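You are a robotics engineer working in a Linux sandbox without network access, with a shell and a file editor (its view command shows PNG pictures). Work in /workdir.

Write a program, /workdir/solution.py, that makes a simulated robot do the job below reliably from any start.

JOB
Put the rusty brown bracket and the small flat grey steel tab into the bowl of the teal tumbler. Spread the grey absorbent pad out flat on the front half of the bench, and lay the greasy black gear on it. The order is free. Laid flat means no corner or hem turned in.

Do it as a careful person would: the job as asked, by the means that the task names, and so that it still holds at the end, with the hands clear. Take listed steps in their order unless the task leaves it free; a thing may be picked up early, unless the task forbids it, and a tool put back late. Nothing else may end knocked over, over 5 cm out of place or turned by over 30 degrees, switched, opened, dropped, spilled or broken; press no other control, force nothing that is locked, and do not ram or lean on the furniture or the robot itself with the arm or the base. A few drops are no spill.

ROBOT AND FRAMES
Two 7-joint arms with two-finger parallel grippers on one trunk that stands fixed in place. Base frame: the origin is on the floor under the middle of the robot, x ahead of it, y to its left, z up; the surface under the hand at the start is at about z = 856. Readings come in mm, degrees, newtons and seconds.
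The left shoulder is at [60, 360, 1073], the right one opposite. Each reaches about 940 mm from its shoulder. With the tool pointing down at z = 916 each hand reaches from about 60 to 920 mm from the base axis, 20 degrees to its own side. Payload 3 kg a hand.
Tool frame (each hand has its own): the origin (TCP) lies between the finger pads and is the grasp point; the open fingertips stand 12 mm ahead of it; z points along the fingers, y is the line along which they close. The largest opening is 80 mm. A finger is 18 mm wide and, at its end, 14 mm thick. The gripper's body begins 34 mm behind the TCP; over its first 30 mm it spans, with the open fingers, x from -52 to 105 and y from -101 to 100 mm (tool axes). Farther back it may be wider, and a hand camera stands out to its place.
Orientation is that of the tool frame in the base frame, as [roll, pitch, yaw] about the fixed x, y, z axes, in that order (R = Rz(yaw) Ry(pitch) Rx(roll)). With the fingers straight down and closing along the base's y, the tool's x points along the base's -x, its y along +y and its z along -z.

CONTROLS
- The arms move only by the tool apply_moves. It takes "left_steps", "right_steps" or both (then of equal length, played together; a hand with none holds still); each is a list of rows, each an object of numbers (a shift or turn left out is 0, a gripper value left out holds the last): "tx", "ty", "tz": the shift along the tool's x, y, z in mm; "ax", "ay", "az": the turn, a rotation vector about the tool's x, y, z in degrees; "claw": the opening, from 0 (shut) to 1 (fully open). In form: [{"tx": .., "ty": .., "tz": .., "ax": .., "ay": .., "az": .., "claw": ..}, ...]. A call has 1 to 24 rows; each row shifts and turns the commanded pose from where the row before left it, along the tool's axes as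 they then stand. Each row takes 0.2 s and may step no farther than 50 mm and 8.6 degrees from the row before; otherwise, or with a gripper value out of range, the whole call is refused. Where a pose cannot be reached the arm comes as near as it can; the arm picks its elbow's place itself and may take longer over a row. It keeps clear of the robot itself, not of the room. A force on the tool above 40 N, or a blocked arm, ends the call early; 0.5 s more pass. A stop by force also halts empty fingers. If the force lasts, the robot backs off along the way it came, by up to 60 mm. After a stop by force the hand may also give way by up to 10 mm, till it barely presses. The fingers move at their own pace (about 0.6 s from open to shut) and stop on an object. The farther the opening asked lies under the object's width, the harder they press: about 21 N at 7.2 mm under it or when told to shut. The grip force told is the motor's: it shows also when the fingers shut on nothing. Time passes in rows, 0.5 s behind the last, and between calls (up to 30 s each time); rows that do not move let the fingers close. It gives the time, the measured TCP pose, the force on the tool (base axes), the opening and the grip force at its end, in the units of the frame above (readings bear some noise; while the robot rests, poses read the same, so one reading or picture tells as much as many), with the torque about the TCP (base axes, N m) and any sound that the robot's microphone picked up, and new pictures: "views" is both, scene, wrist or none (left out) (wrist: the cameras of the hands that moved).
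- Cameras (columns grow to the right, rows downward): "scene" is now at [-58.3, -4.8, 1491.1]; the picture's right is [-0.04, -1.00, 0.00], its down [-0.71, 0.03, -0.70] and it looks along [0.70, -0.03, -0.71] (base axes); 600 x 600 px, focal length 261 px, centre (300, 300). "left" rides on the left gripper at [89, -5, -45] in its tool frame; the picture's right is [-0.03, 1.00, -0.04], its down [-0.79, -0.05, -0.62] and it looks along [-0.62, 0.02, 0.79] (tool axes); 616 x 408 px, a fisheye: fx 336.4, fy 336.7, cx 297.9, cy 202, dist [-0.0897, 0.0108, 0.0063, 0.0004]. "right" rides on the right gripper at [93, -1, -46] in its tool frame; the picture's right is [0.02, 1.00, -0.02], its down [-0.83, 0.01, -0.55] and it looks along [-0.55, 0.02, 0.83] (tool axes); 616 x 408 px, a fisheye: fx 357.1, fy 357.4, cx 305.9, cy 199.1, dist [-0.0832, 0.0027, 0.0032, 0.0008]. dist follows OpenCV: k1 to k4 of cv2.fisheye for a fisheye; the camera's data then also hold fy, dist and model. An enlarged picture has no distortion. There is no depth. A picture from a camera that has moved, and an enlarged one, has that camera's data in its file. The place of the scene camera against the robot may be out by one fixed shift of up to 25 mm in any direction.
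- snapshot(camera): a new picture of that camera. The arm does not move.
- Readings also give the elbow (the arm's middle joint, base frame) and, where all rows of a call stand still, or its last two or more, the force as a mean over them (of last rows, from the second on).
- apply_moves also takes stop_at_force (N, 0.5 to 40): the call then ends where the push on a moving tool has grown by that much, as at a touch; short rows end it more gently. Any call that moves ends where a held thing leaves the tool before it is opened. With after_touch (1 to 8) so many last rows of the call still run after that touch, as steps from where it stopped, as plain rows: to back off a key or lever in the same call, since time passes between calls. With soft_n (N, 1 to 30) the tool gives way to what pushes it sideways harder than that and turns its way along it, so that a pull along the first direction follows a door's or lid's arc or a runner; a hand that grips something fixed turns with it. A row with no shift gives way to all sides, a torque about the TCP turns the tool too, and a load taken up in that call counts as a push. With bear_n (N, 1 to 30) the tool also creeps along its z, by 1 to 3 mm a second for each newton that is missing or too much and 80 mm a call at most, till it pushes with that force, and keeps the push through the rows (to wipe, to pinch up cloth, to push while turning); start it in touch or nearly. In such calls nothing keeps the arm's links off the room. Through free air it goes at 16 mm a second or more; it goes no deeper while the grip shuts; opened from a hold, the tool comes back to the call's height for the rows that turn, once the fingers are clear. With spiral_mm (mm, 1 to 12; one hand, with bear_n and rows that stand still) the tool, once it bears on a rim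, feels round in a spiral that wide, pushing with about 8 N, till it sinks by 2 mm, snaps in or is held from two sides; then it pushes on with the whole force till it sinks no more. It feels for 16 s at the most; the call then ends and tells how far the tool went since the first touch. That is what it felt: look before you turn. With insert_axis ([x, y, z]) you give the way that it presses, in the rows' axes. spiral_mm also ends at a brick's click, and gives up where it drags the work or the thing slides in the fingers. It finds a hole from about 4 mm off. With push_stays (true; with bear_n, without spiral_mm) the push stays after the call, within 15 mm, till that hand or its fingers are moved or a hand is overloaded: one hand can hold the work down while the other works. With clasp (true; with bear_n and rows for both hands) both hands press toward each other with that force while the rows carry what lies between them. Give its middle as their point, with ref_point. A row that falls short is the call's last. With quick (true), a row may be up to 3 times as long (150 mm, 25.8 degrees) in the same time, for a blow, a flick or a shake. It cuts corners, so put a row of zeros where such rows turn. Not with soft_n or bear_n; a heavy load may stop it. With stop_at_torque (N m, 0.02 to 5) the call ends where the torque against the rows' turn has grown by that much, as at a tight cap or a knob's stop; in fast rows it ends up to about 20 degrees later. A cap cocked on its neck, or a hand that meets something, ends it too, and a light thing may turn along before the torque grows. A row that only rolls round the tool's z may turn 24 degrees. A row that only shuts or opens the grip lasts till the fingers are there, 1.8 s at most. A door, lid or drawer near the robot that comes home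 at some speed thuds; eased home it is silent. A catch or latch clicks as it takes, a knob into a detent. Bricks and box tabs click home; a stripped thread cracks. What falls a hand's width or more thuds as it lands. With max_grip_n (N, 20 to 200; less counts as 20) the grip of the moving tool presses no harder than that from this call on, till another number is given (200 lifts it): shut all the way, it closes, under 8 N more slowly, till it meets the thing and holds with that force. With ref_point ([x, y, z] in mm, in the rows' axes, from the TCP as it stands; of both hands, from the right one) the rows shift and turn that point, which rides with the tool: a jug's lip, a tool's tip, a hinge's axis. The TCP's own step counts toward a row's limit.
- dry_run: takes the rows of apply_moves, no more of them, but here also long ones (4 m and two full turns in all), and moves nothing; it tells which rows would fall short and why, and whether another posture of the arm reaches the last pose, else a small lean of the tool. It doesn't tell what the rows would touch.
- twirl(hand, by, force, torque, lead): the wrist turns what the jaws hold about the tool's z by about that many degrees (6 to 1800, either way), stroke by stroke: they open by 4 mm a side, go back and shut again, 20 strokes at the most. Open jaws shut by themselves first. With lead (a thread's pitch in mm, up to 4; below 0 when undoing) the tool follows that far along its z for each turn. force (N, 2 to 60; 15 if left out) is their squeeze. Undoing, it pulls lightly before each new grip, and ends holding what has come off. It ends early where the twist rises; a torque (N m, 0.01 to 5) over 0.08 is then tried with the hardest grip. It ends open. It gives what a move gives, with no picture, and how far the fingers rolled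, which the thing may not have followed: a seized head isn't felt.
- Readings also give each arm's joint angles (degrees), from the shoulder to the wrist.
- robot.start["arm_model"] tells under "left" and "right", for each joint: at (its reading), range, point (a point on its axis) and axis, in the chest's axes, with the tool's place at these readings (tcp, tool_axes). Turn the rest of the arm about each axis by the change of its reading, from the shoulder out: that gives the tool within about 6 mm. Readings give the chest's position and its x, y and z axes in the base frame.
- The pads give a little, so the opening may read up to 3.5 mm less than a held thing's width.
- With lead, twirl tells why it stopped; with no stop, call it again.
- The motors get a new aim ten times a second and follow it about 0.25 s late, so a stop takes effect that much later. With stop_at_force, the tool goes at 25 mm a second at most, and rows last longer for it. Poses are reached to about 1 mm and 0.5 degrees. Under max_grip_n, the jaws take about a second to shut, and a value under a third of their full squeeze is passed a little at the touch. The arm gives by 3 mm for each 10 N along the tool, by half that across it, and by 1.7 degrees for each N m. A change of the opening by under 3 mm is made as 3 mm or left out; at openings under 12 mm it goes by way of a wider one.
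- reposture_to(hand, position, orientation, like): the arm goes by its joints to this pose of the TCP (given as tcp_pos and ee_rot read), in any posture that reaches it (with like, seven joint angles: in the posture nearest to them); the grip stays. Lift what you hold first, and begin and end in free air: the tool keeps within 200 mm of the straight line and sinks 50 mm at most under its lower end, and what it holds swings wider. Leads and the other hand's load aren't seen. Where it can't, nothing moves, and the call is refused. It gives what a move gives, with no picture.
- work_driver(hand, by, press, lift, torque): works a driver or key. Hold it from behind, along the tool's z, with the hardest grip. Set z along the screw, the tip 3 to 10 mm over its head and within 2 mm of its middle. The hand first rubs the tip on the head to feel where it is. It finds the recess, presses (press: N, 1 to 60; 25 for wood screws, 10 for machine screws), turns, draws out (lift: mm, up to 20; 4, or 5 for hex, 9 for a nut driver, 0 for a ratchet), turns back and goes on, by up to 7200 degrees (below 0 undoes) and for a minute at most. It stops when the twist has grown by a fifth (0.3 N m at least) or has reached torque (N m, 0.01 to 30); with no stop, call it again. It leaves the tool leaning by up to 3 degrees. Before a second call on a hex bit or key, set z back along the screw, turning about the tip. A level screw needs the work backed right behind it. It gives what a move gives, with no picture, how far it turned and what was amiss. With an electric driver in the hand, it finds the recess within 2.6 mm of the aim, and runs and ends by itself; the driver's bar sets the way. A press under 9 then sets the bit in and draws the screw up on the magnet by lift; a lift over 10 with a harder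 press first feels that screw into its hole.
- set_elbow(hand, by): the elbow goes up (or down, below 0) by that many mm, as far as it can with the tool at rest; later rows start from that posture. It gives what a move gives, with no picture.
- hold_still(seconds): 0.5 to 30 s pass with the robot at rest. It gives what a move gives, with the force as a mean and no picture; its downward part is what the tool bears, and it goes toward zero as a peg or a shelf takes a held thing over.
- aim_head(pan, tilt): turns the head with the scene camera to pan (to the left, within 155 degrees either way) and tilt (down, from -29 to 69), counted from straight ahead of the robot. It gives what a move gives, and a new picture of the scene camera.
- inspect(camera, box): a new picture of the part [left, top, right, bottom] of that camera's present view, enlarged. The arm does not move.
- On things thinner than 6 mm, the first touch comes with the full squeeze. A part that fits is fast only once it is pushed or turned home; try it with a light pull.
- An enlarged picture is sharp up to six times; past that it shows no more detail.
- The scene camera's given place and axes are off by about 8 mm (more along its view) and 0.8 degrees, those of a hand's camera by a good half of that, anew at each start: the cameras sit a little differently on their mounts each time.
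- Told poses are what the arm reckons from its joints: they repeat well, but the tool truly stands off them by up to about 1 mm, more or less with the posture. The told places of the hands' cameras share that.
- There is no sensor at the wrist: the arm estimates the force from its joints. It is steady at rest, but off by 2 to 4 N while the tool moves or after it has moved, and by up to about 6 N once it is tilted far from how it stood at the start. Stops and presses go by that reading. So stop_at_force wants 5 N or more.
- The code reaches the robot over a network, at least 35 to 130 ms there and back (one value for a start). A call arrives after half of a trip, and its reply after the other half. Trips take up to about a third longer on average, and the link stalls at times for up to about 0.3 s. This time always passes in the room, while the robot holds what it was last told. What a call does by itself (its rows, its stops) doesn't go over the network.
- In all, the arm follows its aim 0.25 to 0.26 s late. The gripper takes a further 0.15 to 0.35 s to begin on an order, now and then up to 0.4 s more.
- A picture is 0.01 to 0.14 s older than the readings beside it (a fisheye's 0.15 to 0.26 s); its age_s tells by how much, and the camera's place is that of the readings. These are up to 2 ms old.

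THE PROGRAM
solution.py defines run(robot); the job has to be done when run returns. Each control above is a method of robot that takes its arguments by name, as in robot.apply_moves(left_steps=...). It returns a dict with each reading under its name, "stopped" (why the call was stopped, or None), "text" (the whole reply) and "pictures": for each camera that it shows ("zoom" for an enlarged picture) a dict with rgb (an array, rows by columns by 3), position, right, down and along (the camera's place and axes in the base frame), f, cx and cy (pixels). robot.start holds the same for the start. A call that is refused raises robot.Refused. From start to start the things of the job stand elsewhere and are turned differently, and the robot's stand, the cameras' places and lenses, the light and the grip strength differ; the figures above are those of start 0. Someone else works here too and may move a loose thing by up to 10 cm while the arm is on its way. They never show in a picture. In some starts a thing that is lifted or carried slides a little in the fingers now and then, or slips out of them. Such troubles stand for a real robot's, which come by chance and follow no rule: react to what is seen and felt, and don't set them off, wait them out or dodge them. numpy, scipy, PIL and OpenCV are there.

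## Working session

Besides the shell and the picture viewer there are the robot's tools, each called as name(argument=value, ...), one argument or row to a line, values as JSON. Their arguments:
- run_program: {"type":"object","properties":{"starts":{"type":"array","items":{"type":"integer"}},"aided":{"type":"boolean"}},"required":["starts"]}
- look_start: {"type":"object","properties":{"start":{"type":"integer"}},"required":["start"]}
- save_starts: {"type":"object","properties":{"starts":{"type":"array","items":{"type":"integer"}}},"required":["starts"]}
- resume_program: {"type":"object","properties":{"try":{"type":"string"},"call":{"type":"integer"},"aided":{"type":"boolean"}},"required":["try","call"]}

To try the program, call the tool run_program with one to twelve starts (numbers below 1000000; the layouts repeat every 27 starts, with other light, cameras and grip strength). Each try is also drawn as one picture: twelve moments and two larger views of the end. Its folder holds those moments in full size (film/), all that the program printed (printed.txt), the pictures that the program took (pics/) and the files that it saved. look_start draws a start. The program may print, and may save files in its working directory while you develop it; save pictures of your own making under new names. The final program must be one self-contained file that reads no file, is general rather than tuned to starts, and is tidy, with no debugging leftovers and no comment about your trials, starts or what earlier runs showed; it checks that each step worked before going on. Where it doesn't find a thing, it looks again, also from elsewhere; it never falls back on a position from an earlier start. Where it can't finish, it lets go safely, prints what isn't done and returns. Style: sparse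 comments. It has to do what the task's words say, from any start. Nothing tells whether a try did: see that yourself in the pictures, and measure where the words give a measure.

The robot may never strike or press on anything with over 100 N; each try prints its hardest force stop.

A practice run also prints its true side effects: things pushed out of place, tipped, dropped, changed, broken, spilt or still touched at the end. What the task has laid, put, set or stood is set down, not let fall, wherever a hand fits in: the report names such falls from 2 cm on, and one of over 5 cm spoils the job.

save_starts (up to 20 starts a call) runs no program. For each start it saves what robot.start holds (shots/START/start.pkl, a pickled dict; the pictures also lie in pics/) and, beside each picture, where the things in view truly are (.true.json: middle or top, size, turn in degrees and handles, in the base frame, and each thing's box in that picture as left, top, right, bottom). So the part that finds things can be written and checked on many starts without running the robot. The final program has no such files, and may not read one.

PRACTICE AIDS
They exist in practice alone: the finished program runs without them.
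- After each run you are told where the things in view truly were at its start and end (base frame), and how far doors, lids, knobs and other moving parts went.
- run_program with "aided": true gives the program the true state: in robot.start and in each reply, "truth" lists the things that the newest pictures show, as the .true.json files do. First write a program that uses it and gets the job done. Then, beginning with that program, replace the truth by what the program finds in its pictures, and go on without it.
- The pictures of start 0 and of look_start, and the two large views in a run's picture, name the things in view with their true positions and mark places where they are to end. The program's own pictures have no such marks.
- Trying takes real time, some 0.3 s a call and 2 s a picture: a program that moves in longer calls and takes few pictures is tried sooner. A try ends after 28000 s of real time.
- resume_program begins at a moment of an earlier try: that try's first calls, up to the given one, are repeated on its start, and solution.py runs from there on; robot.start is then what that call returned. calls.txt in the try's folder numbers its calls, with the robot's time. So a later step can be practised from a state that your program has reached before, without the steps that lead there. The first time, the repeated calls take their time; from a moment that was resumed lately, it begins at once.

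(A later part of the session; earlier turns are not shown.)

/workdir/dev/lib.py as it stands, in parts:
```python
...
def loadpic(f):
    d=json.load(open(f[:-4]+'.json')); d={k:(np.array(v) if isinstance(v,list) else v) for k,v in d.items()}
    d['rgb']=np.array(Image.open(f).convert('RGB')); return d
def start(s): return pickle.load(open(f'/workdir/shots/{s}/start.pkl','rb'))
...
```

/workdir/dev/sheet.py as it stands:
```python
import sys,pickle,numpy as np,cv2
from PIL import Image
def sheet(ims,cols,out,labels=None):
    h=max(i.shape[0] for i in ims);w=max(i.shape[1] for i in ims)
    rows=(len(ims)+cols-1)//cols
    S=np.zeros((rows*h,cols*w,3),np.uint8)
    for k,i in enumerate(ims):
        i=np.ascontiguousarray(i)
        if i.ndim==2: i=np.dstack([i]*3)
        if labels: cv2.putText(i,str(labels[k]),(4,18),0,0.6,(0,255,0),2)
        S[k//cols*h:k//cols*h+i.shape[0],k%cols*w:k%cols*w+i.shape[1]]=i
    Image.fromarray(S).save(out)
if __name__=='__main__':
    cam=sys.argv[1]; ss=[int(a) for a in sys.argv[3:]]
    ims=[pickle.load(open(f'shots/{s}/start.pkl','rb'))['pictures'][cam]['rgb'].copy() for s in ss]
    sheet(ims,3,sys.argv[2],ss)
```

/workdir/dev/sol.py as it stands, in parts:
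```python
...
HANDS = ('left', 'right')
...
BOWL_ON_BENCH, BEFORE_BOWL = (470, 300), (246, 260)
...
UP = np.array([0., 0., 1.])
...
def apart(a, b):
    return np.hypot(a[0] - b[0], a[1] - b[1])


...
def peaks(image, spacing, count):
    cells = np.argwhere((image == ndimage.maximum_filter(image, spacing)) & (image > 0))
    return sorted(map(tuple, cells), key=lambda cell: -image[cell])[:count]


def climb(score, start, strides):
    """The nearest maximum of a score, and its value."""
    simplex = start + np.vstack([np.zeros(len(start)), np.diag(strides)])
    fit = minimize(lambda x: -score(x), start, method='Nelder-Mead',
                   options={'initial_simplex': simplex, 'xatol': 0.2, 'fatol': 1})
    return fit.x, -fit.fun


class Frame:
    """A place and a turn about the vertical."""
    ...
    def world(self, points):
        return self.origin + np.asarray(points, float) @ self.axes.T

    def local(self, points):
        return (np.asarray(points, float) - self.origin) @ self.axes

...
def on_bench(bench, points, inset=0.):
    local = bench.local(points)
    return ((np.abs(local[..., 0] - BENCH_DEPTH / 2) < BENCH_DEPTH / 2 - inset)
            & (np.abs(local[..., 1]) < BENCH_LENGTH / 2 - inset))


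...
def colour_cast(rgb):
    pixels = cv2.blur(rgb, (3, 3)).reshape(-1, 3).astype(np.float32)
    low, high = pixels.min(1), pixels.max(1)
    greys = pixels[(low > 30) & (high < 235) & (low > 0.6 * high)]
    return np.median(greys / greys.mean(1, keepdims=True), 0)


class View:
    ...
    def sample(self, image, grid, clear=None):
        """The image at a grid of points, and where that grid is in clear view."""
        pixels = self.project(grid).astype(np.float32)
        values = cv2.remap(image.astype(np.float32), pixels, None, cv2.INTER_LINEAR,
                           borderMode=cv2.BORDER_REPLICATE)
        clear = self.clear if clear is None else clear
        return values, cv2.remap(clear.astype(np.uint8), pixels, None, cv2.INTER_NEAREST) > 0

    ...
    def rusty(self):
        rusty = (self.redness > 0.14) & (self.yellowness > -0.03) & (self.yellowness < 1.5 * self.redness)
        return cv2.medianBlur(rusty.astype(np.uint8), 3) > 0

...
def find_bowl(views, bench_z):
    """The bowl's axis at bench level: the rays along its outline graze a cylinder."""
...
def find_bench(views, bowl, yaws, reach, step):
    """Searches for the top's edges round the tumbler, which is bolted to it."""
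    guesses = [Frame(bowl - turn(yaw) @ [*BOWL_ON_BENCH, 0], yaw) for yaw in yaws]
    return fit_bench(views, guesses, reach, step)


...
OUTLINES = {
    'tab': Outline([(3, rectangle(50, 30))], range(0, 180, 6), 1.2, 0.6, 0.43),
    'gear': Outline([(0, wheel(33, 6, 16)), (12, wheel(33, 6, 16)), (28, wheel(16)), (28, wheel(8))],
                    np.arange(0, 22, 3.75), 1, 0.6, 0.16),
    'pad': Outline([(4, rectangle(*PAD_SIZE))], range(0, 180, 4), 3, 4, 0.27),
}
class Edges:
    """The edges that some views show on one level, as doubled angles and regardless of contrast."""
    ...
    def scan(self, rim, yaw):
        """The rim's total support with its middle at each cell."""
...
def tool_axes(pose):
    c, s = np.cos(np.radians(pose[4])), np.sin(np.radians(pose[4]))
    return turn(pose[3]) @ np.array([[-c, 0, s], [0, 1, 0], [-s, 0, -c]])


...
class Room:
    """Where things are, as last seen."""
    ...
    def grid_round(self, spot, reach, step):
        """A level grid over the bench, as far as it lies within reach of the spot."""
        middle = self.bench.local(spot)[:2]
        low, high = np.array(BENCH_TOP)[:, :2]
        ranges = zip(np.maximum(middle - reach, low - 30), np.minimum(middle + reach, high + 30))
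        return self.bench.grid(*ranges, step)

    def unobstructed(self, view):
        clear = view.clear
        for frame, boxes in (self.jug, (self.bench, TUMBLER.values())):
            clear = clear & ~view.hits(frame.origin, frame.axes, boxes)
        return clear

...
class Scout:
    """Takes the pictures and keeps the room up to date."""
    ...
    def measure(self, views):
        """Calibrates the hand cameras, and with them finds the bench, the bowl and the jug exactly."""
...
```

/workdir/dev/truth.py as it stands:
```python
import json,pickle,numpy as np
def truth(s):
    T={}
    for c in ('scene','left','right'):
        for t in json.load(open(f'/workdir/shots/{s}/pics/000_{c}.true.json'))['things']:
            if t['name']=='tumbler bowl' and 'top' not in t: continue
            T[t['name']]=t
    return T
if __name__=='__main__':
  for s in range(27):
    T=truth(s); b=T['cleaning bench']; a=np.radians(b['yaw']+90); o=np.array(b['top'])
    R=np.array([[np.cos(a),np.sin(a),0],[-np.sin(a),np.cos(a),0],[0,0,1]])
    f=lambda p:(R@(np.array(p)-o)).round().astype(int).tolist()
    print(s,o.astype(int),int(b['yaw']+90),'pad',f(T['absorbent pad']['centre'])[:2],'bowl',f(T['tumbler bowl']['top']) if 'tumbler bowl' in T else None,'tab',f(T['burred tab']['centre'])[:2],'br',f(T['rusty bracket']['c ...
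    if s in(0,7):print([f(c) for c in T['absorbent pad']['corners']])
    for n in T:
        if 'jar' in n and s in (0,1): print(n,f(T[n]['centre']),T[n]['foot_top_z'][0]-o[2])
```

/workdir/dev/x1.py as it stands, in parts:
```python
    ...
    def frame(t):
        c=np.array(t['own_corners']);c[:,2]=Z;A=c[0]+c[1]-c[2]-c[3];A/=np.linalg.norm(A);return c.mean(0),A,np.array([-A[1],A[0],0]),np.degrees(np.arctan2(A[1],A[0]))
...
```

```bash
cd /workdir && cat dev/harness.py dev/data.py; ls runs | awk -F_ '{print $1}' | uniq -c | tail -30; ls runs/*/log.pkl | wc -l; df -h /workdir | tail -1; nproc
```

```text
# ======== development harness ========
import pickle, traceback
np.set_printoptions(precision=1, suppress=True, linewidth=220)
NAMES = {'tab': 'burred tab', 'bracket': 'rusty bracket', 'gear': 'greasy gear', 'pad': 'absorbent pad'}
LOG = {'views': [], 'notes': [], 'calls': []}
TRACE = open('trace.txt', 'w')
def trace(*a): print(*a, file=TRACE, flush=True)
_view, _call, _note, _run = Scout.view, Hand.call, Scout.note, run
def view_(self, camera, reply):
    v = _view(self, camera, reply); p = dict(reply['pictures'][camera]); p['rgb'] = cv2.imencode('.png', p['rgb'])[1].tobytes()
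    v.truth = {t['name']: t for t in reply.get('truth', []) if 'moves' not in t and (t['name'] != 'tumbler bowl' or 'top' in t)}; v.id = len(LOG['views'])
    LOG['views'].append(dict(camera=camera, picture=p, truth=v.truth, readings={k: x for k, x in self.readings.items() if k.startswith(camera)}))
    trace('   view', v.id, camera, {n: (v.truth[m]['centre'], v.truth[m].get('yaw'), v.truth[m].get('tilt')) for n, m in NAMES.items() if m in v.truth})
    return v
def call_(self, control, **k):
    try: return _call(self, control, **k)
    finally:
        r = self.readings; rows = k.get(self.name + '_steps', []); p = self.pose
        extra = [l[:110] for l in r['text'].split('\n') if not l.startswith(('left', 'right', 'chest', 'head', 'time'))]
        trace(r['time_s'], self.name[0], len(rows), {a: b for a, b in k.items() if 'steps' not in a} or '', self.room.bench.local(p[:3]), p[3:] - [self.room.bench.yaw, 0], 'F', self.read('contact_force'), 'w', self.opening, 'q', self.read('joint angles').round().astype(int), extra or '')
def note_(self, name, views, spot, reach, expected=None):
    part = _note(self, name, views, spot, reach, expected)
    d = lambda p: p and (p.origin, p.yaw, p.size, p.face)
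    LOG['notes'].append(dict(name=name, views=[v.id for v in views], spot=spot, reach=reach, expected=d(expected), found=d(part)))
    t = true_part(name, views)
    trace('   note', name, [v.id for v in views], reach, part and (self.room.bench.local(part.origin), round(part.yaw), part.size, part.face, getattr(part, 'score', '')), 'ERR' if t and part else '', (part.origin - t.origin, round(wrap(part.yaw - t.yaw, 360 if name == 'bracket' else 180))) if t and part else '')
    return part
def true_part(name, views):
    for v in views[::-1]:
        t = v.truth.get(NAMES[name])
        if t and name == 'pad':
            c = np.array(t['own_corners']); a, b = (c[0] + c[1] - c[2] - c[3]) / 2, (c[1] + c[2] - c[0] - c[3]) / 2
            return Part([*c.mean(0)[:2], c[:, 2].min() - 1], bearing(a), (np.linalg.norm(a), np.linalg.norm(b)))
        if t: return Part([*t['centre'][:2], t['foot_top_z'][0]], t['yaw'], face='leg' if name == 'bracket' else 'flat')
_bowl, _measure, _hem = find_in_bowl, Scout.measure, hem_shows
def find_in_bowl(name, view, room):
    part = _bowl(name, view, room); t = true_part(name, [view]); LOG.setdefault('bowl', []).append((name, view.id))
    trace('   bowl', name, view.id, part and room.bench.local(part.origin), 'TRUE', t and room.bench.local(t.origin))
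    return part
def measure2(self, views):
    _measure(self, views); r = self.room
    trace('   measured', r.bench.origin, r.bench.yaw, r.bench.local(r.bowl), r.bench.local(r.jug[0].origin), self.mount_errors)
Scout.view, Hand.call, Scout.note, Scout.measure = view_, call_, note_, measure2
if USE_TRUTH:
    def find_thing(name, views, room, spot, reach, expected=None):
        p = true_part(name, views)
        return p if p and apart(p.origin, spot) < reach and abs(p.origin[2] - spot[2]) < 40 else None
    def measure_(self, views):
        T = {k: t for v in LOG['views'] for k, t in v['truth'].items()}; r = self.room
        o = np.array(T['cleaning bench']['top']); w = np.array(T['tumbler bowl']['top']); yaw = bearing(w - o) - bearing([310, 300])
        r.bench = Frame(o - heading(yaw) * 160, yaw); r.bowl = np.r_[w[:2], o[2]]; r.doubt = 0; j = T.get('degreaser jug')
        r.jug = (Frame([*j['centre'][:2], o[2]], j['yaw']) if j else Frame(r.bench.world([450, -250, 0])), [((-90, -90, 0), (90, 90, 275))])
    Scout.measure = measure_
def run(robot):
    try: _run(robot)
    finally: pickle.dump(LOG, open('log.pkl', 'wb'))
def hem_shows(view, room, hem):
    edges = Edges([view], room, room.grid_round(hem.origin, 120, 3) + 6 * UP, 4); line = 1j * np.linspace(-70, 70, 32)[None]
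    s = np.array([edges.support(line, *hem.world([off, 0, 0])[:2], hem.yaw).mean((1, 2)) for off in (-45, -30, -15, -9, -3, 3, 9)])
    LOG.setdefault('hems', []).append((view.id, hem.origin, hem.yaw)); ok = _hem(view, room, hem)
    trace('   hem', view.id, ok, (s.T * 100).astype(int).tolist()); return ok
import lib,pickle,glob,os
from sol import *
np.set_printoptions(precision=1,suppress=True,linewidth=200)
NAMES = {'tab': 'burred tab', 'bracket': 'rusty bracket', 'gear': 'greasy gear', 'pad': 'absorbent pad'}
RUNS=sorted(os.path.basename(os.path.dirname(f)) for f in glob.glob('/workdir/runs/*/trace.txt') if os.path.exists(os.path.dirname(f)+'/log.pkl'))
class Run:
    def __init__(s,name):
        s.name=name;s.log=L=pickle.load(open(f'/workdir/runs/{name}/log.pkl','rb'));s.notes=L['notes']
        T={k:t for v in L['views'][::-1] for k,t in v['truth'].items()};s.T=T
        if 'cleaning bench' in T and 'tumbler bowl' in T:
            o=np.array(T['cleaning bench']['top']);w=np.array(T['tumbler bowl']['top']);yaw=bearing(w-o)-bearing([310,300])
            s.bench=Frame(o-heading(yaw)*160,yaw);s.bowl=np.r_[w[:2],o[2]]
        s.scout=sc=Scout.__new__(Scout);sc.mount_errors={};sc.casts={L['views'][i]['camera']:colour_cast(s.pic(i)['rgb']) for i in range(3)}
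    def pic(s,i):
        p=dict(s.log['views'][i]['picture']);p['rgb']=cv2.imdecode(np.frombuffer(p['rgb'],np.uint8),1);return p
    def view(s,i):
        d=s.log['views'][i];s.scout.readings=d['readings'];v=s.scout.view(d['camera'],{'pictures':{d['camera']:s.pic(i)}});v.truth=d['truth'];v.id=i;return v
    def coarse(s):
        V=[s.view(i) for i in range(3)];bowl=find_bowl(V,860);s.scout.room=Room(find_bench(V,bowl,np.arange(-70,71,2),48,4),bowl);return s.scout.room
    def measured(s,fresh=False):
        f=f'/workdir/runs/{s.name}/measured.pkl'
        if fresh or not os.path.exists(f):
            s.coarse();s.scout.mount_errors={};s.scout.measure([s.view(i) for i in range(3,9)]);s.late();pickle.dump((s.scout.room,s.scout.mount_errors),open(f,'wb'))
        s.scout.room,s.scout.mount_errors=pickle.load(open(f,'rb'));return s.scout.room
    def late(s):
        sc=s.scout
        for h in HANDS:
            I=[i for i,d in enumerate(s.log['views']) if i>8 and d['camera']==h][:max(0,3-sum(v.camera==h for v in sc.references))]
            if I: sc.references+=[s.view(i) for i in I];sc.mount_errors=calibrate(sc.references,sc.room.bench,12)[0]
def show(x): return np.clip((np.clip(x,0,255)/255)**.7*255,0,255).astype(np.uint8)
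      1 022
      1 023
      1 024
      1 025
     12 026
     12 027
     12 028
      1 029
      1 030
      1 031
      6 032
     12 033
     12 034
     12 035
      3 036
      1 037
      1 038
      1 039
      1 040
      1 041
      1 042
      1 043
     12 044
      2 045
     12 046
     12 047
      3 048
      4 049
     12 050
     12 051
79
/dev/vda        252G  5.1G   77G   7% /
2
```

```bash
cd /workdir && ls runs/051_start5019 runs/051_start5019/pics | head -120; cat runs/051_start5019/pics/013_left.json; head -30 runs/051_start5019/calls.txt | cut -c1-220; cat dev/lib.py | head -40; cat dev/ver.py
```

```text
runs/051_start5019:
calls.txt
film
film.png
pics
printed.txt
solution.py

runs/051_start5019/pics:
000_left.json
000_left.png
000_right.json
000_right.png
000_scene.json
000_scene.png
004_right.json
004_right.png
006_right.json
006_right.png
009_right.json
009_right.png
013_left.json
013_left.png
015_left.json
015_left.png
018_left.json
018_left.png
021_left.json
021_left.png
040_left.json
040_left.png
046_left.json
046_left.png
053_left.json
053_left.png
059_left.json
059_left.png
067_right.json
067_right.png
071_right.json
071_right.png
074_right.json
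074_right.png
076_right.json
076_right.png
079_right.json
079_right.png
081_right.json
081_right.png
083_right.json
083_right.png
089_left.json
089_left.png
091_left.json
091_left.png
093_left.json
093_left.png
097_right.json
097_right.png
099_right.json
099_right.png
102_right.json
102_right.png
104_right.json
104_right.png
106_right.json
106_right.png
109_right.json
109_right.png
113_right.json
113_right.png
122_right.json
122_right.png
125_right.json
125_right.png
127_right.json
127_right.png
129_right.json
129_right.png
132_right.json
132_right.png
134_right.json
134_right.png
136_right.json
136_right.png
152_right.json
152_right.png
154_right.json
154_right.png
161_left.json
161_left.png
167_left.json
167_left.png
172_left.json
172_left.png
179_right.json
179_right.png
182_right.json
182_right.png
185_right.json
185_right.png
187_right.json
187_right.png
189_right.json
189_right.png
199_right.json
199_right.png
201_right.json
201_right.png
204_right.json
204_right.png
220_right.json
220_right.png
{"position": [490.3, 173.3, 1204.2], "right": [0.8101, 0.5813, 0.0769], "down": [0.4769, -0.7296, 0.4902], "along": [0.3411, -0.3605, -0.8682], "f": 365.4, "cx": 318.6, "cy": 197.0, "fy": 365.8, "dist": [-0.0833, -0.0186, 0.0047, 0.0002], "model": "fisheye", "age_s": 0.21}1 3.4 s apply_moves
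2 5.7 s apply_moves
3 6.5 s apply_moves
4 8.9 s apply_moves
5 9.7 s apply_moves
6 12.3 s apply_moves
7 13.0 s apply_moves
8 15.9 s apply_moves
9 18.6 s apply_moves
10 19.4 s apply_moves
11 21.8 s apply_moves
12 22.6 s apply_moves
13 25.2 s apply_moves
14 25.9 s apply_moves
15 45.1 s apply_moves
16 45.9 s apply_moves
17 47.9 s apply_moves
18 48.9 s apply_moves
19 52.0 s apply_moves
20 53.8 s apply_moves
21 55.3 s apply_moves
22 56.9 s apply_moves
23 60.2 s apply_moves
24 63.0 s apply_moves
25 66.4 s apply_moves
26 69.9 s apply_moves
27 71.2 s apply_moves
28 73.0 s apply_moves
29 74.4 s apply_moves
30 76.3 s apply_moves
import json,pickle,numpy as np,cv2,sys
from PIL import Image
sys.path.insert(0,'/workdir/dev')
from truth import truth
from sheet import sheet
def loadpic(f):
    d=json.load(open(f[:-4]+'.json')); d={k:(np.array(v) if isinstance(v,list) else v) for k,v in d.items()}
    d['rgb']=np.array(Image.open(f).convert('RGB')); return d
def start(s): return pickle.load(open(f'/workdir/shots/{s}/start.pkl','rb'))
def project(p,P):
    Q=(np.asarray(P,float)-p['position'])@np.array([p['right'],p['down'],p['along']]).T
    x,y,z=Q[...,0],Q[...,1],Q[...,2]
    if p.get('model')=='fisheye':
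        r=np.hypot(x,y)+1e-9; t=np.arctan2(r,z); k=p['dist']; t2=t*t
        s=t*(1+t2*(k[0]+t2*(k[1]+t2*(k[2]+t2*k[3]))))/r
    else: s=1/np.maximum(z,1e-6)
    return np.stack([p['cx']+p['f']*x*s,p['cy']+p.get('fy',p['f'])*y*s],-1)
def ray(p,uv):
    uv=np.asarray(uv,float); x=(uv[...,0]-p['cx'])/p['f']; y=(uv[...,1]-p['cy'])/p.get('fy',p['f'])
    if p.get('model')=='fisheye':
        r=np.hypot(x,y)+1e-9;t=r.copy();k=p['dist']
        for _ in range(20):
            t2=t*t;t=r/(1+t2*(k[0]+t2*(k[1]+t2*(k[2]+t2*k[3]))))
        d=np.stack([x/r*np.sin(t),y/r*np.sin(t),np.cos(t)],-1)
    else: d=np.stack([x,y,np.ones_like(x)],-1)
    d=d@np.array([p['right'],p['down'],p['along']]); return d/np.linalg.norm(d,axis=-1,keepdims=True)
def frame(s):
    T=truth(s%27);b=T['cleaning bench'];o=np.array(b['top']);w=np.array(T['tumbler bowl']['top'])-o
    a=np.arctan2(w[1],w[0])-np.arctan2(300,310)
    return o,np.array([[np.cos(a),-np.sin(a),0],[np.sin(a),np.cos(a),0],[0,0,1]])
def ortho(p,o,R,u=(-250,520),v=(-650,650),z=0,res=1.0):
    U,V=np.meshgrid(np.arange(u[1],u[0],-res),np.arange(v[1],v[0],-res),indexing='ij')
    P=o+np.stack([U,V,np.full_like(U,z)],-1)@R.T
    m=(project(p,P)-.5).astype(np.float32)
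    return cv2.remap(p['rgb'],m[...,0],m[...,1],cv2.INTER_LINEAR)
def tri(obs):
    A=np.zeros((3,3));b=np.zeros(3)
    for p,uv in obs:
        d=ray(p,uv);M=np.eye(3)-np.outer(d,d);A+=M;b+=M@p['position']
    return np.linalg.solve(A,b)
"""Montage per try: the last picture that looks into the bowl, and the last picture of all."""
import sys,glob,json,cv2,numpy as np
tiles=[]
for d in sorted(glob.glob(f'/workdir/runs/{sys.argv[1]}_start*')):
    P=[p for p in sorted(glob.glob(d+'/pics/*.png')+glob.glob(d+'/pics/*.jpg')) if 'scene' not in p]
    def yel(p):
        b,g,r=cv2.split(cv2.imread(p).astype(float));return (((g-b)/(g+b+8)>0.27)&(r>g*.95)&(g>50)).mean()
    B=[p for p in P if yel(p)>0.13] or P
    ims=[cv2.resize(cv2.imread(p),(330,218),interpolation=cv2.INTER_AREA) for p in (B[-1],P[-1])]
    t=np.hstack(ims);cv2.putText(t,d.split('start')[-1]+' '+B[-1].split('/')[-1][:3],(4,16),0,.55,(255,255,255),2);tiles.append(t)
while len(tiles)%2: tiles.append(tiles[0]*0)
cv2.imwrite('a.png',np.vstack([np.hstack(tiles[i:i+2]) for i in range(0,len(tiles),2)]))
```

```bash
cd /workdir/dev && cat > replay.py <<'EOF'
"""Offline views of a final-build run, from its saved pictures."""
import lib,glob,os,pickle
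from sol import *
np.set_printoptions(precision=2,suppress=True,linewidth=200)
class Replay:
    def __init__(s,name):
        s.name=name;s.dir=f'/workdir/runs/{name}';s.files=sorted(glob.glob(s.dir+'/pics/*.png'))
        s.start={os.path.basename(f)[4:-4]:lib.loadpic(f) for f in s.files[:3]}
        s.scout=sc=Scout.__new__(Scout);sc.mount_errors={};sc.casts={c:colour_cast(p['rgb']) for c,p in s.start.items()}
        T=tool_axes([0,0,0,0,0]);s.intool={c:T.T@np.column_stack([s.start[c][k] for k in('right','down','along')]) for c in HANDS}
    def view(s,i):
        f=s.files[i] if isinstance(i,int) else f'{s.dir}/pics/{i}.png';c=os.path.basename(f)[4:-4];p=lib.loadpic(f)
        if c in HANDS:
            A=np.column_stack([p[k] for k in('right','down','along')])@s.intool[c].T
            s.scout.readings={c+'_tcp_pos':p['position']-A@[91,-3,-45],c+'_ee_rot':Rotation.from_matrix(A).as_euler('xyz',degrees=True),c+'_gripper_width':80}
        v=s.scout.view(c,{'pictures':{c:p}});v.id=os.path.basename(f)[:-4];return v
    def measured(s):
        f=s.dir+'/measured2.pkl'
        if not os.path.exists(f):
            V=[s.view(i) for i in range(3)];bowl=find_bowl(V,860);b=find_bench(V,bowl,np.arange(-70,71,2),48,4);s.scout.room=Room(b,b.world([*BOWL_ON_BENCH,0]))
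            s.scout.measure([s.view(i) for i in range(3,9)]);pickle.dump((s.scout.room,s.scout.mount_errors),open(f,'wb'))
        s.scout.room,s.scout.mount_errors=pickle.load(open(f,'rb'));return s.scout.room
def fits(name,views,room,spot,reach,expected=None,count=5):
    rims, turns, step, slack, least = OUTLINES[name]
    radius = np.abs(rims[0][1]).max()
    grid = room.grid_round(spot, reach + radius + 15, step)
    levels = {height: Edges(views, room, grid + height * UP, slack) for height in dict(rims)}
    def sides(place):
        support, seen = np.concatenate([levels[height].support(rim, *place) for height, rim in rims], 2)
        return support.mean(1) / np.maximum(seen.mean(1), 0.5)
    def score(place):
        s = np.sort(sides(place))[bool(expected):]
        return (s.mean() + s[0]) / 2
    scans = np.dstack([sum(levels[height].scan(rim, yaw) for height, rim in rims) for yaw in turns])
    within = (np.linalg.norm((grid - spot)[..., :2], axis=2) < reach + 5) & on_bench(room.bench, grid)
    out=[]
    for cell in peaks(scans.max(2) * within, int(radius / step), count):
        p,sc=climb(score, (*grid[cell][:2], turns[scans[cell].argmax()]), (step, step, 2));out.append((sc,p,sides(p),scans[cell].max()/128))
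    return out
EOF
cat > r1.py <<'EOF'
from replay import *
R=Replay('051_start5019');room=R.measured();print(room.bench.origin,room.bench.yaw,R.scout.mount_errors,room.bench.local([741,-22,868]))
mid=room.bench.world([300,0,0])
for V in ([3,4,5,6,7,8],['071_right','074_right','076_right'],['089_left','091_left','093_left'],['182_right','185_right','187_right']):
    print(V)
    for f in fits('tab',[R.view(i) for i in V],room,mid,1100): print('  ',round(f[0],2),f[1],f[2],round(f[3],2))
    for i in V:
        f=max(fits('tab',[R.view(i)],room,np.array([741,-22,room.z]),10),key=lambda f:f[0],default=None)
        if f: print('     single',R.view(i).id,round(f[0],2),f[1],f[2])
EOF
PYTHONDONTWRITEBYTECODE=1 OMP_NUM_THREADS=1 timeout 500 python r1.py
```

```text
[ 422.97 -246.94  864.63] -4.0 {'left': array([-5.04, -2.52, -1.97,  0.51,  0.04, -0.  ]), 'right': array([ 3.34,  2.89,  0.52,  0.18, -0.33,  0.11])} [301.56 246.57   3.37]
[3, 4, 5, 6, 7, 8]
   0.31 [739.12 -21.62  15.93] [0.02 0.96 0.73 0.68] 0.62
   0.19 [ 757.24 -292.22   86.  ] [ 0.01  0.97  0.87 -0.07] 0.44
   0.29 [472.21 266.19  88.63] [0.33 0.84 0.19 0.19] 0.39
   0.2 [482.31 228.77  -2.31] [0.41 0.05 0.95 0.05] 0.38
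   0.15 [ 428.91 -394.83   82.67] [ 0.44  0.99  0.11 -0.07] 0.38
     single 006_right 0.28 [736.89 -22.63  14.64] [-0.01  0.79  0.68  0.8 ]
     single 013_left 0.57 [742.21 -20.06  21.2 ] [0.53 0.6  0.53 0.72]
     single 015_left 0.28 [737.48 -22.18  15.9 ] [-0.    0.99  0.59  0.69]
     single 018_left 0.35 [739.37 -21.64  17.02] [0.06 1.01 0.8  0.7 ]
['071_right', '074_right', '076_right']
   0.3 [740.66 -23.05  17.34] [-0.03  0.96  0.8   0.84] 0.65
   0.23 [ 758.48 -291.42   85.92] [ 0.05  1.01  1.   -0.04] 0.5
   0.22 [ 784.12 -167.73   85.36] [ 0.98  0.95  0.02 -0.04] 0.47
   0.11 [473.91 274.51  81.98] [ 0.66  0.57 -0.16  0.48] 0.42
   0.17 [ 957.02 -189.05  169.62] [-0.07 -0.07  0.8   0.98] 0.42
     single 071_right 0.35 [740.54 -22.75  16.04] [0.07 0.94 0.78 0.72]
     single 074_right 0.41 [746.16 -21.35  15.14] [0.63 1.06 0.15 0.83]
     single 076_right 0.33 [741.86 -23.11  20.4 ] [-0.02  0.81  0.93  0.99]
['089_left', '091_left', '093_left']
   0.5 [742.05 -21.4   16.95] [0.39 0.78 0.41 0.82] 0.64
   0.24 [473.71 285.2   94.26] [0.3  0.63 0.17 0.17] 0.47
   0.19 [481.27 212.37 176.3 ] [ 1.07  0.19  0.51 -0.06] 0.42
   0.18 [481.68 227.46   1.89] [ 0.63 -0.03  1.01 -0.03] 0.42
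   0.17 [ 956.27 -188.03  170.12] [-0.04 -0.04  0.79  0.79] 0.39
     single 089_left 0.67 [741.79 -21.04  15.03] [0.63 0.81 0.62 0.78]
     single 091_left 0.49 [739.45 -21.41  17.67] [0.34 0.76 0.81 0.64]
     single 093_left 0.42 [738.37 -22.    18.04] [0.14 1.03 0.81 0.84]
['182_right', '185_right', '187_right']
   0.39 [740.93 -22.65  16.66] [0.07 1.01 0.86 0.86] 0.69
   0.18 [ 674.91 -170.08  167.7 ] [ 0.09 -0.13  1.    1.04] 0.51
   0.22 [ 512.5  -137.35  171.44] [ 0.91  0.06 -0.02  0.88] 0.46
   0.19 [ 456.4  -157.72  172.85] [ 0.93 -0.07  0.99 -0.06] 0.45
   0.08 [ 477.38 -269.06   83.04] [-0.26  1.05  0.82  0.12] 0.44
     single 182_right 0.33 [739.4  -22.98  14.11] [0.07 0.99 0.63 0.64]
     single 185_right 0.36 [740.23 -22.37  17.42] [0.06 1.06 0.69 0.88]
     single 187_right 0.65 [743.23 -22.14  19.06] [0.53 1.   0.53 0.98]
```

```bash
cd /workdir/dev && cat > r2.py <<'EOF'
from replay import *
R=Replay('051_start5019');room=R.measured()
g=Frame([741,-22,room.z+3],room.bench.yaw).grid((-70,70),(-70,70),0.5)
T=[]
for i in ['006_right','013_left','015_left','018_left','071_right','074_right','076_right','089_left','091_left','093_left','182_right','185_right','187_right','189_right','097_right']:
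    v=R.view(i);im,seen=v.sample(v.rgb,g,room.unobstructed(v));m=np.median(im[100:180,100:180]);im=np.clip(im/m*120,0,255);im[~seen]*=[1,.7,.7]
    t=np.ascontiguousarray(im[::-1,::-1,::-1]).astype(np.uint8);cv2.putText(t,i,(4,16),0,.5,(255,255,255),1);T.append(t);print(i,room.bench.local(v.position))
cv2.imwrite('a.png',np.vstack([np.hstack(T[i:i+5]) for i in range(0,15,5)]))
EOF
PYTHONDONTWRITEBYTECODE=1 OMP_NUM_THREADS=1 timeout 500 python r2.py
```

```text
006_right [ -60.87 -262.17  354.58]
013_left [ 31.93 423.11 339.66]
015_left [-77.59 285.52 352.18]
018_left [101.3  221.74 373.21]
071_right [ 27.   359.78 341.34]
074_right [-10.84 132.6  358.68]
076_right [142.93 217.25 371.37]
089_left [117.98 453.94 343.36]
091_left [-23.46 440.27 357.08]
093_left [ 96.98 241.58 377.51]
182_right [ 26.26 358.83 340.25]
185_right [-11.79 133.25 359.56]
187_right [143.71 217.5  370.4 ]
189_right [181.01 264.88 103.14]
097_right [ 135.13 -118.01  339.55]
```

View /workdir/dev/a.png

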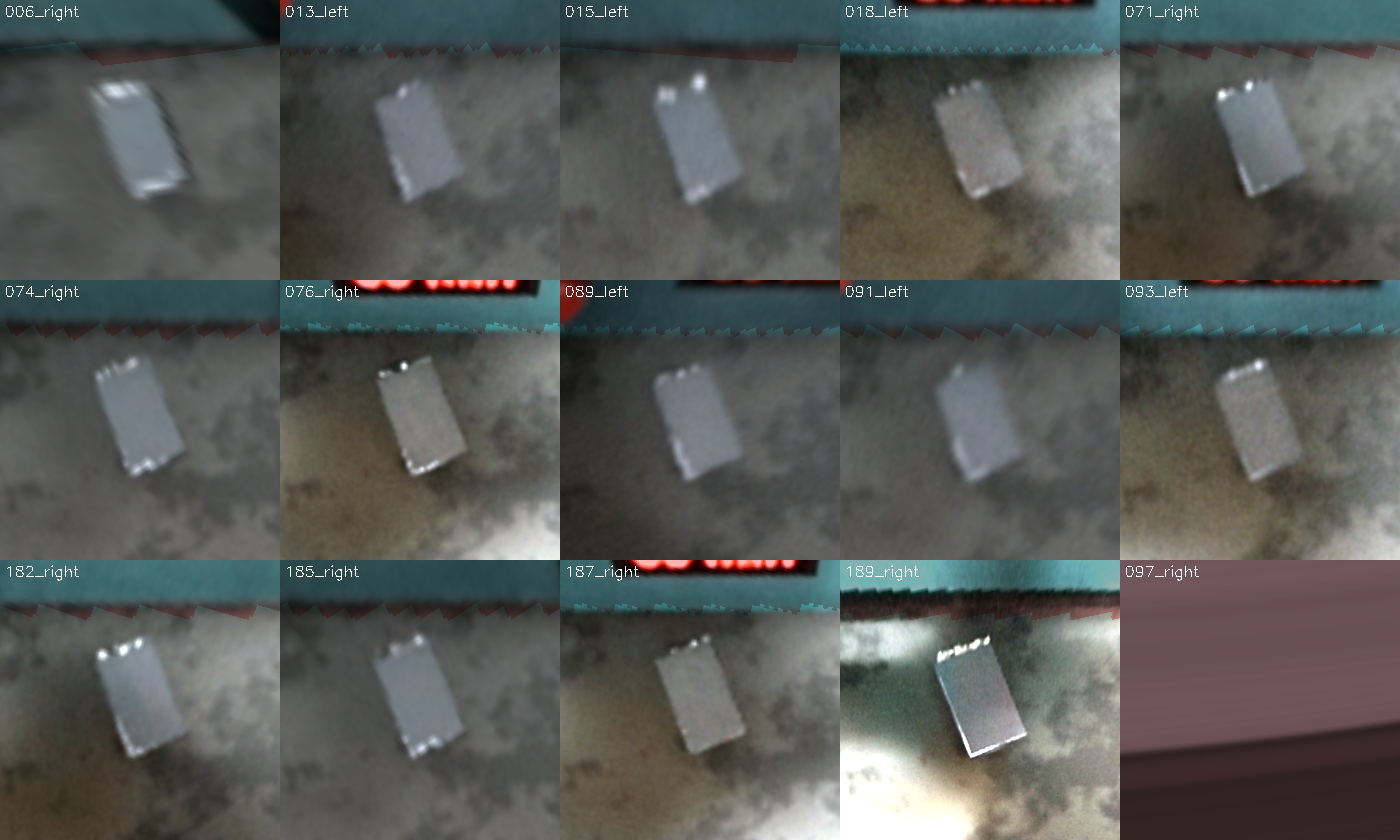

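```bash
cd /workdir/dev && cat truth.py; cat > r3.py <<'EOF'
from replay import *
import sys
names=sorted(os.path.basename(d) for d in glob.glob('/workdir/runs/*_start*') if int(os.path.basename(d)[:3])>=26)
seen=set();todo=[]
for n in names[::-1]:
    s=int(n.split('start')[1].split('_')[0])
    if s not in seen and len(glob.glob(f'/workdir/runs/{n}/pics/*.png'))>12 and os.path.exists(f'/workdir/runs/{n}/pics/000_scene.png'): seen.add(s);todo.append(n)
if __name__=='__main__':
    for n in todo[int(sys.argv[1])::2]:
        try: Replay(n).measured();print(n,flush=True)
        except Exception as e: print(n,'ERR',repr(e),flush=True)
EOF
export PYTHONDONTWRITEBYTECODE=1 OMP_NUM_THREADS=1; (timeout 3000 python r3.py 0 > r3a.txt 2>&1 &  timeout 3000 python r3.py 1 > r3b.txt 2>&1; wait); wc -l r3a.txt r3b.txt; grep ERR r3?.txt
```

```text
import json,pickle,numpy as np
def truth(s):
    T={}
    for c in ('scene','left','right'):
        for t in json.load(open(f'/workdir/shots/{s}/pics/000_{c}.true.json'))['things']:
            if t['name']=='tumbler bowl' and 'top' not in t: continue
            T[t['name']]=t
    return T
if __name__=='__main__':
  for s in range(27):
    T=truth(s); b=T['cleaning bench']; a=np.radians(b['yaw']+90); o=np.array(b['top'])
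    R=np.array([[np.cos(a),np.sin(a),0],[-np.sin(a),np.cos(a),0],[0,0,1]])
    f=lambda p:(R@(np.array(p)-o)).round().astype(int).tolist()
    print(s,o.astype(int),int(b['yaw']+90),'pad',f(T['absorbent pad']['centre'])[:2],'bowl',f(T['tumbler bowl']['top']) if 'tumbler bowl' in T else None,'tab',f(T['burred tab']['centre'])[:2],'br',f(T['rusty bracket']['centre'])[:2],'gear',f(T['greasy gear']['centre'])[:2], 'jug' ,f(T['degreaser jug']['centre']) if 'degreaser jug' in T else '')
    if s in(0,7):print([f(c) for c in T['absorbent pad']['corners']])
    for n in T:
        if 'jar' in n and s in (0,1): print(n,f(T[n]['centre']),T[n]['foot_top_z'][0]-o[2])
  65 r3a.txt
  65 r3b.txt
 130 total
```

```bash
cd /workdir/dev && cat > r4.py <<'EOF'
from r3 import *
from truth import truth
import sol
class E2(Edges):
    def __init__(self, views, room, grid, slack, mode):
        self.frame, self.step = Frame(grid[0, 0], room.bench.yaw), apart(grid[0, 0], grid[0, 1])
        total, weights = np.zeros(grid.shape[:2], np.complex64), 1e-6
        for view in views:
            if not hasattr(view,'cl'): view.cl = room.unobstructed(view) & ~ndimage.maximum_filter(view.rusty(), 3)
            values, seen = view.sample(np.log(view.grey + 10), grid, view.cl)
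            K=lambda n:cv2.getStructuringElement(cv2.MORPH_ELLIPSE,(n,n))
            s=0.7;fl=0.008
            if mode=='open': values=cv2.morphologyEx(values,cv2.MORPH_OPEN,K(7))
            if mode=='clip': values=np.minimum(values,cv2.morphologyEx(values,cv2.MORPH_OPEN,K(9))+0.06)
            if mode=='med': values=cv2.medianBlur(cv2.medianBlur(values,5),5)
            if mode=='blur': s=2;fl=0.005
            down, right = np.gradient(cv2.GaussianBlur(values, (0, 0), s))
            edges = (down + 1j * right) ** 2
            edges /= np.abs(edges) / 2 + cv2.GaussianBlur(np.abs(edges), (0, 0), 3) + fl ** 2
            sight = view.position - grid
            weight = (300 * sight[..., 2] / (sight ** 2).sum(2)) ** 2 * ndimage.minimum_filter(seen, 5)
            total += weight * edges
            weights = weights + weight
        self.field, self.seen = ndimage.gaussian_filter(total / weights, slack / self.step), weights > 1e-3
def cands(views,room,spot,reach,mode,count=8):
    rims, turns, step, slack, least = OUTLINES['tab'];rim=rims[0][1]
    radius = np.abs(rim).max();grid = room.grid_round(spot, reach + radius + 15, step)
    L=E2(views, room, grid + 3 * UP, slack,mode)
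    def sides(place):
        support, seen = L.support(rim, *place)
        return support.mean(1) / np.maximum(seen.mean(1), 0.5)
    def score(place):
        s = np.sort(sides(place));return (s.mean() + s[0]) / 2
    scans = np.dstack([L.scan(rim, yaw) for yaw in turns])
    within = (np.linalg.norm((grid - spot)[..., :2], axis=2) < reach + 5) & on_bench(room.bench, grid)
    out=[]
    for cell in peaks(scans.max(2) * within, int(radius / step), count):
        p,sc=climb(score, (*grid[cell][:2], turns[scans[cell].argmax()]), (step, step, 2));out.append((sc,p,sides(p),scans[cell].max()/128))
    return out
def true_tab(n,room):
    s=int(n.split('start')[1].split('_')[0])%27;o,R=lib.frame(s);return room.bench.world((np.array(truth(s)['burred tab']['centre'])-o)@R+[160,0,0])
if __name__=='__main__':
    res={}
    for n in todo[int(sys.argv[1])::2]:
        R=Replay(n);room=R.measured();V=[R.view(i) for i in range(3,9)];t=true_tab(n,room);row=[]
        for mode in('plain','open','med','blur'):
            C=cands(V,room,room.bench.world([300,0,0]),1100,mode);res[n,mode]=C,t
            tr=max([c[0] for c in C if apart(c[1],t)<25],default=0);fa=max([c[0] for c in C if apart(c[1],t)>=25],default=0);row+=[tr,fa]
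        print(n,np.array(row),flush=True)
    pickle.dump(res,open(f'r4_{sys.argv[1]}.pkl','wb'))
EOF
export PYTHONDONTWRITEBYTECODE=1 OMP_NUM_THREADS=1; (timeout 3000 python r4.py 0 > r4a.txt 2>&1 &  timeout 3000 python r4.py 1 > r4b.txt 2>&1; wait); sort r4a.txt r4b.txt
```

```text
Still running in the background as job /tmp/bash_jobs.1000/866de1604f42 (pid 13197).
```

```bash
cat /tmp/bash_jobs.1000/866de1604f42/stdout /tmp/bash_jobs.1000/866de1604f42/stderr
```

```text
026_start1022 [0.62 0.23 0.64 0.23 0.6  0.28 0.53 0.34]
026_start1023 [0.43 0.35 0.64 0.4  0.65 0.37 0.59 0.36]
026_start1024 [0.93 0.28 0.91 0.28 0.88 0.29 0.83 0.35]
026_start1025 [0.75 0.27 0.8  0.27 0.79 0.28 0.71 0.33]
026_start1026 [0.54 0.28 0.69 0.25 0.74 0.27 0.65 0.36]
026_start1027 [0.72 0.23 0.76 0.24 0.79 0.26 0.74 0.33]
026_start1028 [0.63 0.3  0.61 0.26 0.56 0.28 0.51 0.33]
026_start1029 [0.72 0.32 0.7  0.34 0.74 0.28 0.68 0.36]
026_start1030 [0.58 0.23 0.58 0.28 0.64 0.25 0.59 0.33]
026_start1031 [0.59 0.25 0.61 0.26 0.64 0.26 0.58 0.36]
026_start1032 [0.79 0.29 0.83 0.31 0.85 0.29 0.8  0.36]
027_start2006 [0.78 0.26 0.82 0.25 0.83 0.26 0.78 0.36]
027_start2007 [0.78 0.3  0.8  0.32 0.86 0.3  0.76 0.33]
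027_start2008 [0.8  0.25 0.89 0.34 0.89 0.26 0.81 0.33]
027_start2009 [0.66 0.24 0.68 0.25 0.7  0.25 0.67 0.31]
027_start2010 [0.72 0.31 0.77 0.3  0.8  0.3  0.71 0.42]
027_start2011 [0.68 0.25 0.69 0.33 0.72 0.26 0.67 0.32]
027_start2012 [0.89 0.22 0.88 0.29 0.88 0.26 0.83 0.34]
027_start2013 [0.87 0.23 0.87 0.25 0.83 0.35 0.75 0.35]
027_start2014 [0.58 0.22 0.6  0.22 0.61 0.25 0.63 0.37]
027_start2015 [0.77 0.35 0.8  0.36 0.8  0.34 0.75 0.35]
028_start2017 [0.57 0.26 0.67 0.28 0.68 0.27 0.62 0.36]
028_start2018 [0.67 0.29 0.7  0.31 0.71 0.3  0.7  0.31]
028_start2019 [0.67 0.23 0.68 0.25 0.66 0.31 0.6  0.31]
028_start2020 [0.66 0.27 0.71 0.27 0.74 0.29 0.69 0.36]
028_start2021 [0.67 0.27 0.65 0.27 0.64 0.26 0.56 0.34]
028_start2023 [0.87 0.29 0.85 0.32 0.81 0.31 0.79 0.35]
028_start2024 [0.64 0.26 0.78 0.24 0.77 0.24 0.64 0.36]
028_start2026 [0.74 0.29 0.73 0.24 0.79 0.26 0.73 0.35]
028_start2027 [0.74 0.26 0.73 0.3  0.69 0.3  0.6  0.34]
033_start1021 [0.5  0.29 0.62 0.26 0.7  0.25 0.64 0.35]
033_start19 [0.5  0.21 0.56 0.23 0.56 0.29 0.52 0.33]
033_start2005 [0.77 0.27 0.86 0.29 0.88 0.29 0.78 0.32]
033_start2016 [0.47 0.24 0.45 0.29 0.49 0.26 0.46 0.34]
033_start2022 [0.53 0.3  0.63 0.37 0.67 0.34 0.62 0.34]
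033_start2025 [0.59 0.27 0.61 0.32 0.72 0.37 0.64 0.33]
033_start2028 [0.65 0.23 0.64 0.3  0.68 0.28 0.64 0.34]
033_start8 [0.69 0.2  0.72 0.22 0.75 0.24 0.71 0.26]
034_start3001 [0.67 0.19 0.7  0.22 0.78 0.32 0.7  0.35]
034_start3002 [0.52 0.21 0.57 0.26 0.61 0.25 0.55 0.34]
034_start3003 [0.78 0.24 0.77 0.29 0.82 0.31 0.8  0.35]
034_start3004 [0.73 0.33 0.79 0.32 0.81 0.32 0.77 0.36]
034_start3005 [0.67 0.22 0.73 0.21 0.76 0.24 0.72 0.32]
034_start3006 [0.81 0.22 0.85 0.24 0.86 0.31 0.76 0.36]
034_start3007 [0.83 0.25 0.88 0.25 0.88 0.25 0.81 0.33]
034_start3008 [0.64 0.3  0.66 0.33 0.66 0.28 0.63 0.34]
034_start3009 [0.58 0.31 0.69 0.31 0.79 0.3  0.67 0.33]
034_start3010 [0.57 0.32 0.63 0.29 0.78 0.3  0.68 0.35]
034_start3011 [0.89 0.28 0.9  0.29 0.9  0.27 0.81 0.34]
034_start3012 [0.82 0.25 0.82 0.24 0.78 0.34 0.71 0.33]
035_start3013 [0.56 0.23 0.58 0.22 0.6  0.2  0.6  0.27]
035_start3014 [0.81 0.3  0.82 0.26 0.82 0.24 0.76 0.36]
035_start3015 [0.46 0.3  0.49 0.32 0.53 0.33 0.52 0.35]
035_start3016 [0.59 0.25 0.6  0.25 0.61 0.25 0.59 0.31]
035_start3017 [0.76 0.27 0.79 0.3  0.79 0.26 0.77 0.37]
035_start3018 [0.66 0.28 0.67 0.34 0.6  0.27 0.56 0.36]
035_start3019 [0.64 0.32 0.7  0.36 0.71 0.37 0.68 0.37]
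035_start3021 [0.5  0.26 0.62 0.26 0.64 0.25 0.61 0.35]
035_start3022 [0.88 0.26 0.87 0.31 0.87 0.33 0.83 0.36]
035_start3023 [0.76 0.3  0.79 0.31 0.8  0.3  0.71 0.37]
035_start3024 [0.68 0.21 0.73 0.19 0.79 0.21 0.71 0.33]
036_start3025 [0.61 0.28 0.72 0.29 0.79 0.27 0.66 0.38]
036_start3026 [0.58 0.28 0.57 0.26 0.54 0.34 0.5  0.37]
036_start3027 [0.7  0.29 0.72 0.36 0.74 0.32 0.7  0.3 ]
044_start0 [0.67 0.26 0.8  0.28 0.84 0.32 0.73 0.38]
044_start10 [0.87 0.28 0.89 0.34 0.9  0.28 0.83 0.34]
044_start13 [0.69 0.21 0.71 0.22 0.79 0.27 0.72 0.34]
044_start16 [0.6  0.26 0.6  0.29 0.61 0.34 0.64 0.36]
044_start18 [0.49 0.28 0.55 0.29 0.58 0.28 0.55 0.34]
044_start2 [0.66 0.22 0.64 0.3  0.59 0.26 0.54 0.31]
044_start23 [0.72 0.35 0.7  0.26 0.56 0.33 0.48 0.34]
044_start3 [0.7  0.33 0.7  0.36 0.74 0.36 0.7  0.34]
044_start4 [0.77 0.26 0.78 0.23 0.82 0.32 0.75 0.36]
044_start7 [0.76 0.32 0.78 0.32 0.83 0.33 0.78 0.4 ]
045_start24 [0.48 0.3  0.57 0.36 0.61 0.36 0.57 0.34]
045_start3020 [0.65 0.31 0.66 0.32 0.68 0.29 0.59 0.35]
046_start4001 [0.64 0.25 0.68 0.24 0.69 0.25 0.62 0.29]
046_start4002 [0.75 0.27 0.78 0.31 0.82 0.31 0.76 0.35]
046_start4003 [0.81 0.28 0.81 0.27 0.87 0.28 0.8  0.36]
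046_start4004 [0.74 0.24 0.77 0.23 0.8  0.24 0.76 0.34]
046_start4005 [0.78 0.26 0.8  0.25 0.85 0.28 0.77 0.31]
046_start4006 [0.75 0.31 0.89 0.34 0.93 0.33 0.83 0.34]
046_start4007 [0.71 0.26 0.74 0.24 0.77 0.28 0.71 0.36]
046_start4008 [0.63 0.3  0.73 0.33 0.76 0.32 0.68 0.36]
046_start4009 [0.56 0.22 0.6  0.25 0.64 0.22 0.57 0.33]
046_start4010 [0.86 0.27 0.88 0.29 0.88 0.3  0.8  0.29]
046_start4011 [0.82 0.31 0.83 0.33 0.77 0.36 0.75 0.35]
046_start4012 [0.59 0.23 0.58 0.26 0.59 0.28 0.58 0.27]
047_start4013 [0.81 0.32 0.83 0.37 0.79 0.32 0.72 0.31]
047_start4014 [0.47 0.2  0.5  0.25 0.51 0.3  0.52 0.34]
047_start4015 [0.58 0.25 0.62 0.2  0.63 0.26 0.61 0.32]
047_start4016 [0.79 0.24 0.8  0.27 0.8  0.32 0.77 0.36]
047_start4017 [0.51 0.27 0.56 0.28 0.6  0.26 0.62 0.36]
047_start4018 [0.62 0.32 0.66 0.33 0.66 0.32 0.62 0.35]
047_start4019 [0.72 0.26 0.74 0.24 0.75 0.23 0.64 0.35]
047_start4020 [0.46 0.28 0.53 0.31 0.55 0.28 0.52 0.34]
047_start4021 [0.92 0.24 0.9  0.31 0.87 0.29 0.83 0.35]
047_start4022 [0.88 0.29 0.85 0.26 0.87 0.26 0.8  0.35]
047_start4023 [0.55 0.26 0.71 0.26 0.75 0.26 0.66 0.37]
048_start4025 [0.83 0.27 0.83 0.32 0.76 0.32 0.76 0.37]
048_start4026 [0.74 0.33 0.74 0.34 0.75 0.26 0.71 0.32]
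048_start4027 [0.75 0.29 0.73 0.24 0.77 0.32 0.72 0.35]
049_start4024 [0.66 0.27 0.74 0.24 0.75 0.25 0.69 0.35]
049_start5001 [0.76 0.27 0.77 0.32 0.81 0.31 0.78 0.35]
049_start5002 [0.81 0.31 0.82 0.35 0.88 0.39 0.81 0.43]
049_start5003 [0.75 0.24 0.8  0.24 0.82 0.27 0.74 0.36]
050_start5004 [0.89 0.27 0.89 0.32 0.91 0.27 0.8  0.3 ]
050_start5005 [0.82 0.31 0.9  0.34 0.89 0.3  0.82 0.35]
050_start5006 [0.63 0.3  0.69 0.31 0.7  0.27 0.65 0.32]
050_start5007 [0.7  0.24 0.8  0.26 0.83 0.26 0.76 0.42]
050_start5008 [0.74 0.25 0.75 0.24 0.83 0.24 0.78 0.32]
050_start5009 [0.82 0.23 0.82 0.22 0.84 0.32 0.78 0.34]
050_start5010 [0.84 0.23 0.83 0.22 0.76 0.22 0.71 0.32]
050_start5011 [0.55 0.21 0.66 0.25 0.64 0.24 0.61 0.25]
050_start5012 [0.69 0.28 0.76 0.32 0.79 0.32 0.7  0.36]
050_start5013 [0.49 0.27 0.49 0.3  0.5  0.35 0.53 0.38]
050_start5014 [0.56 0.29 0.66 0.26 0.65 0.25 0.59 0.36]
050_start5015 [0.78 0.3  0.8  0.31 0.8  0.27 0.78 0.33]
051_start5016 [0.71 0.26 0.69 0.29 0.63 0.28 0.59 0.35]
051_start5017 [0.53 0.27 0.68 0.26 0.76 0.27 0.66 0.35]
051_start5018 [0.52 0.27 0.52 0.25 0.49 0.25 0.41 0.35]
051_start5019 [0.31 0.29 0.47 0.32 0.46 0.29 0.48 0.37]
051_start5020 [0.9  0.26 0.89 0.26 0.88 0.28 0.82 0.36]
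051_start5021 [0.79 0.25 0.77 0.25 0.79 0.25 0.75 0.36]
051_start5022 [0.66 0.26 0.73 0.26 0.8  0.28 0.72 0.34]
051_start5023 [0.6  0.3  0.69 0.25 0.74 0.31 0.62 0.33]
051_start5024 [0.76 0.26 0.74 0.21 0.7  0.24 0.63 0.32]
051_start5025 [0.69 0.27 0.65 0.32 0.68 0.31 0.66 0.35]
051_start5026 [0.64 0.22 0.7  0.27 0.76 0.3  0.7  0.35]
051_start5027 [0.61 0.29 0.6  0.25 0.6  0.28 0.55 0.34]
```

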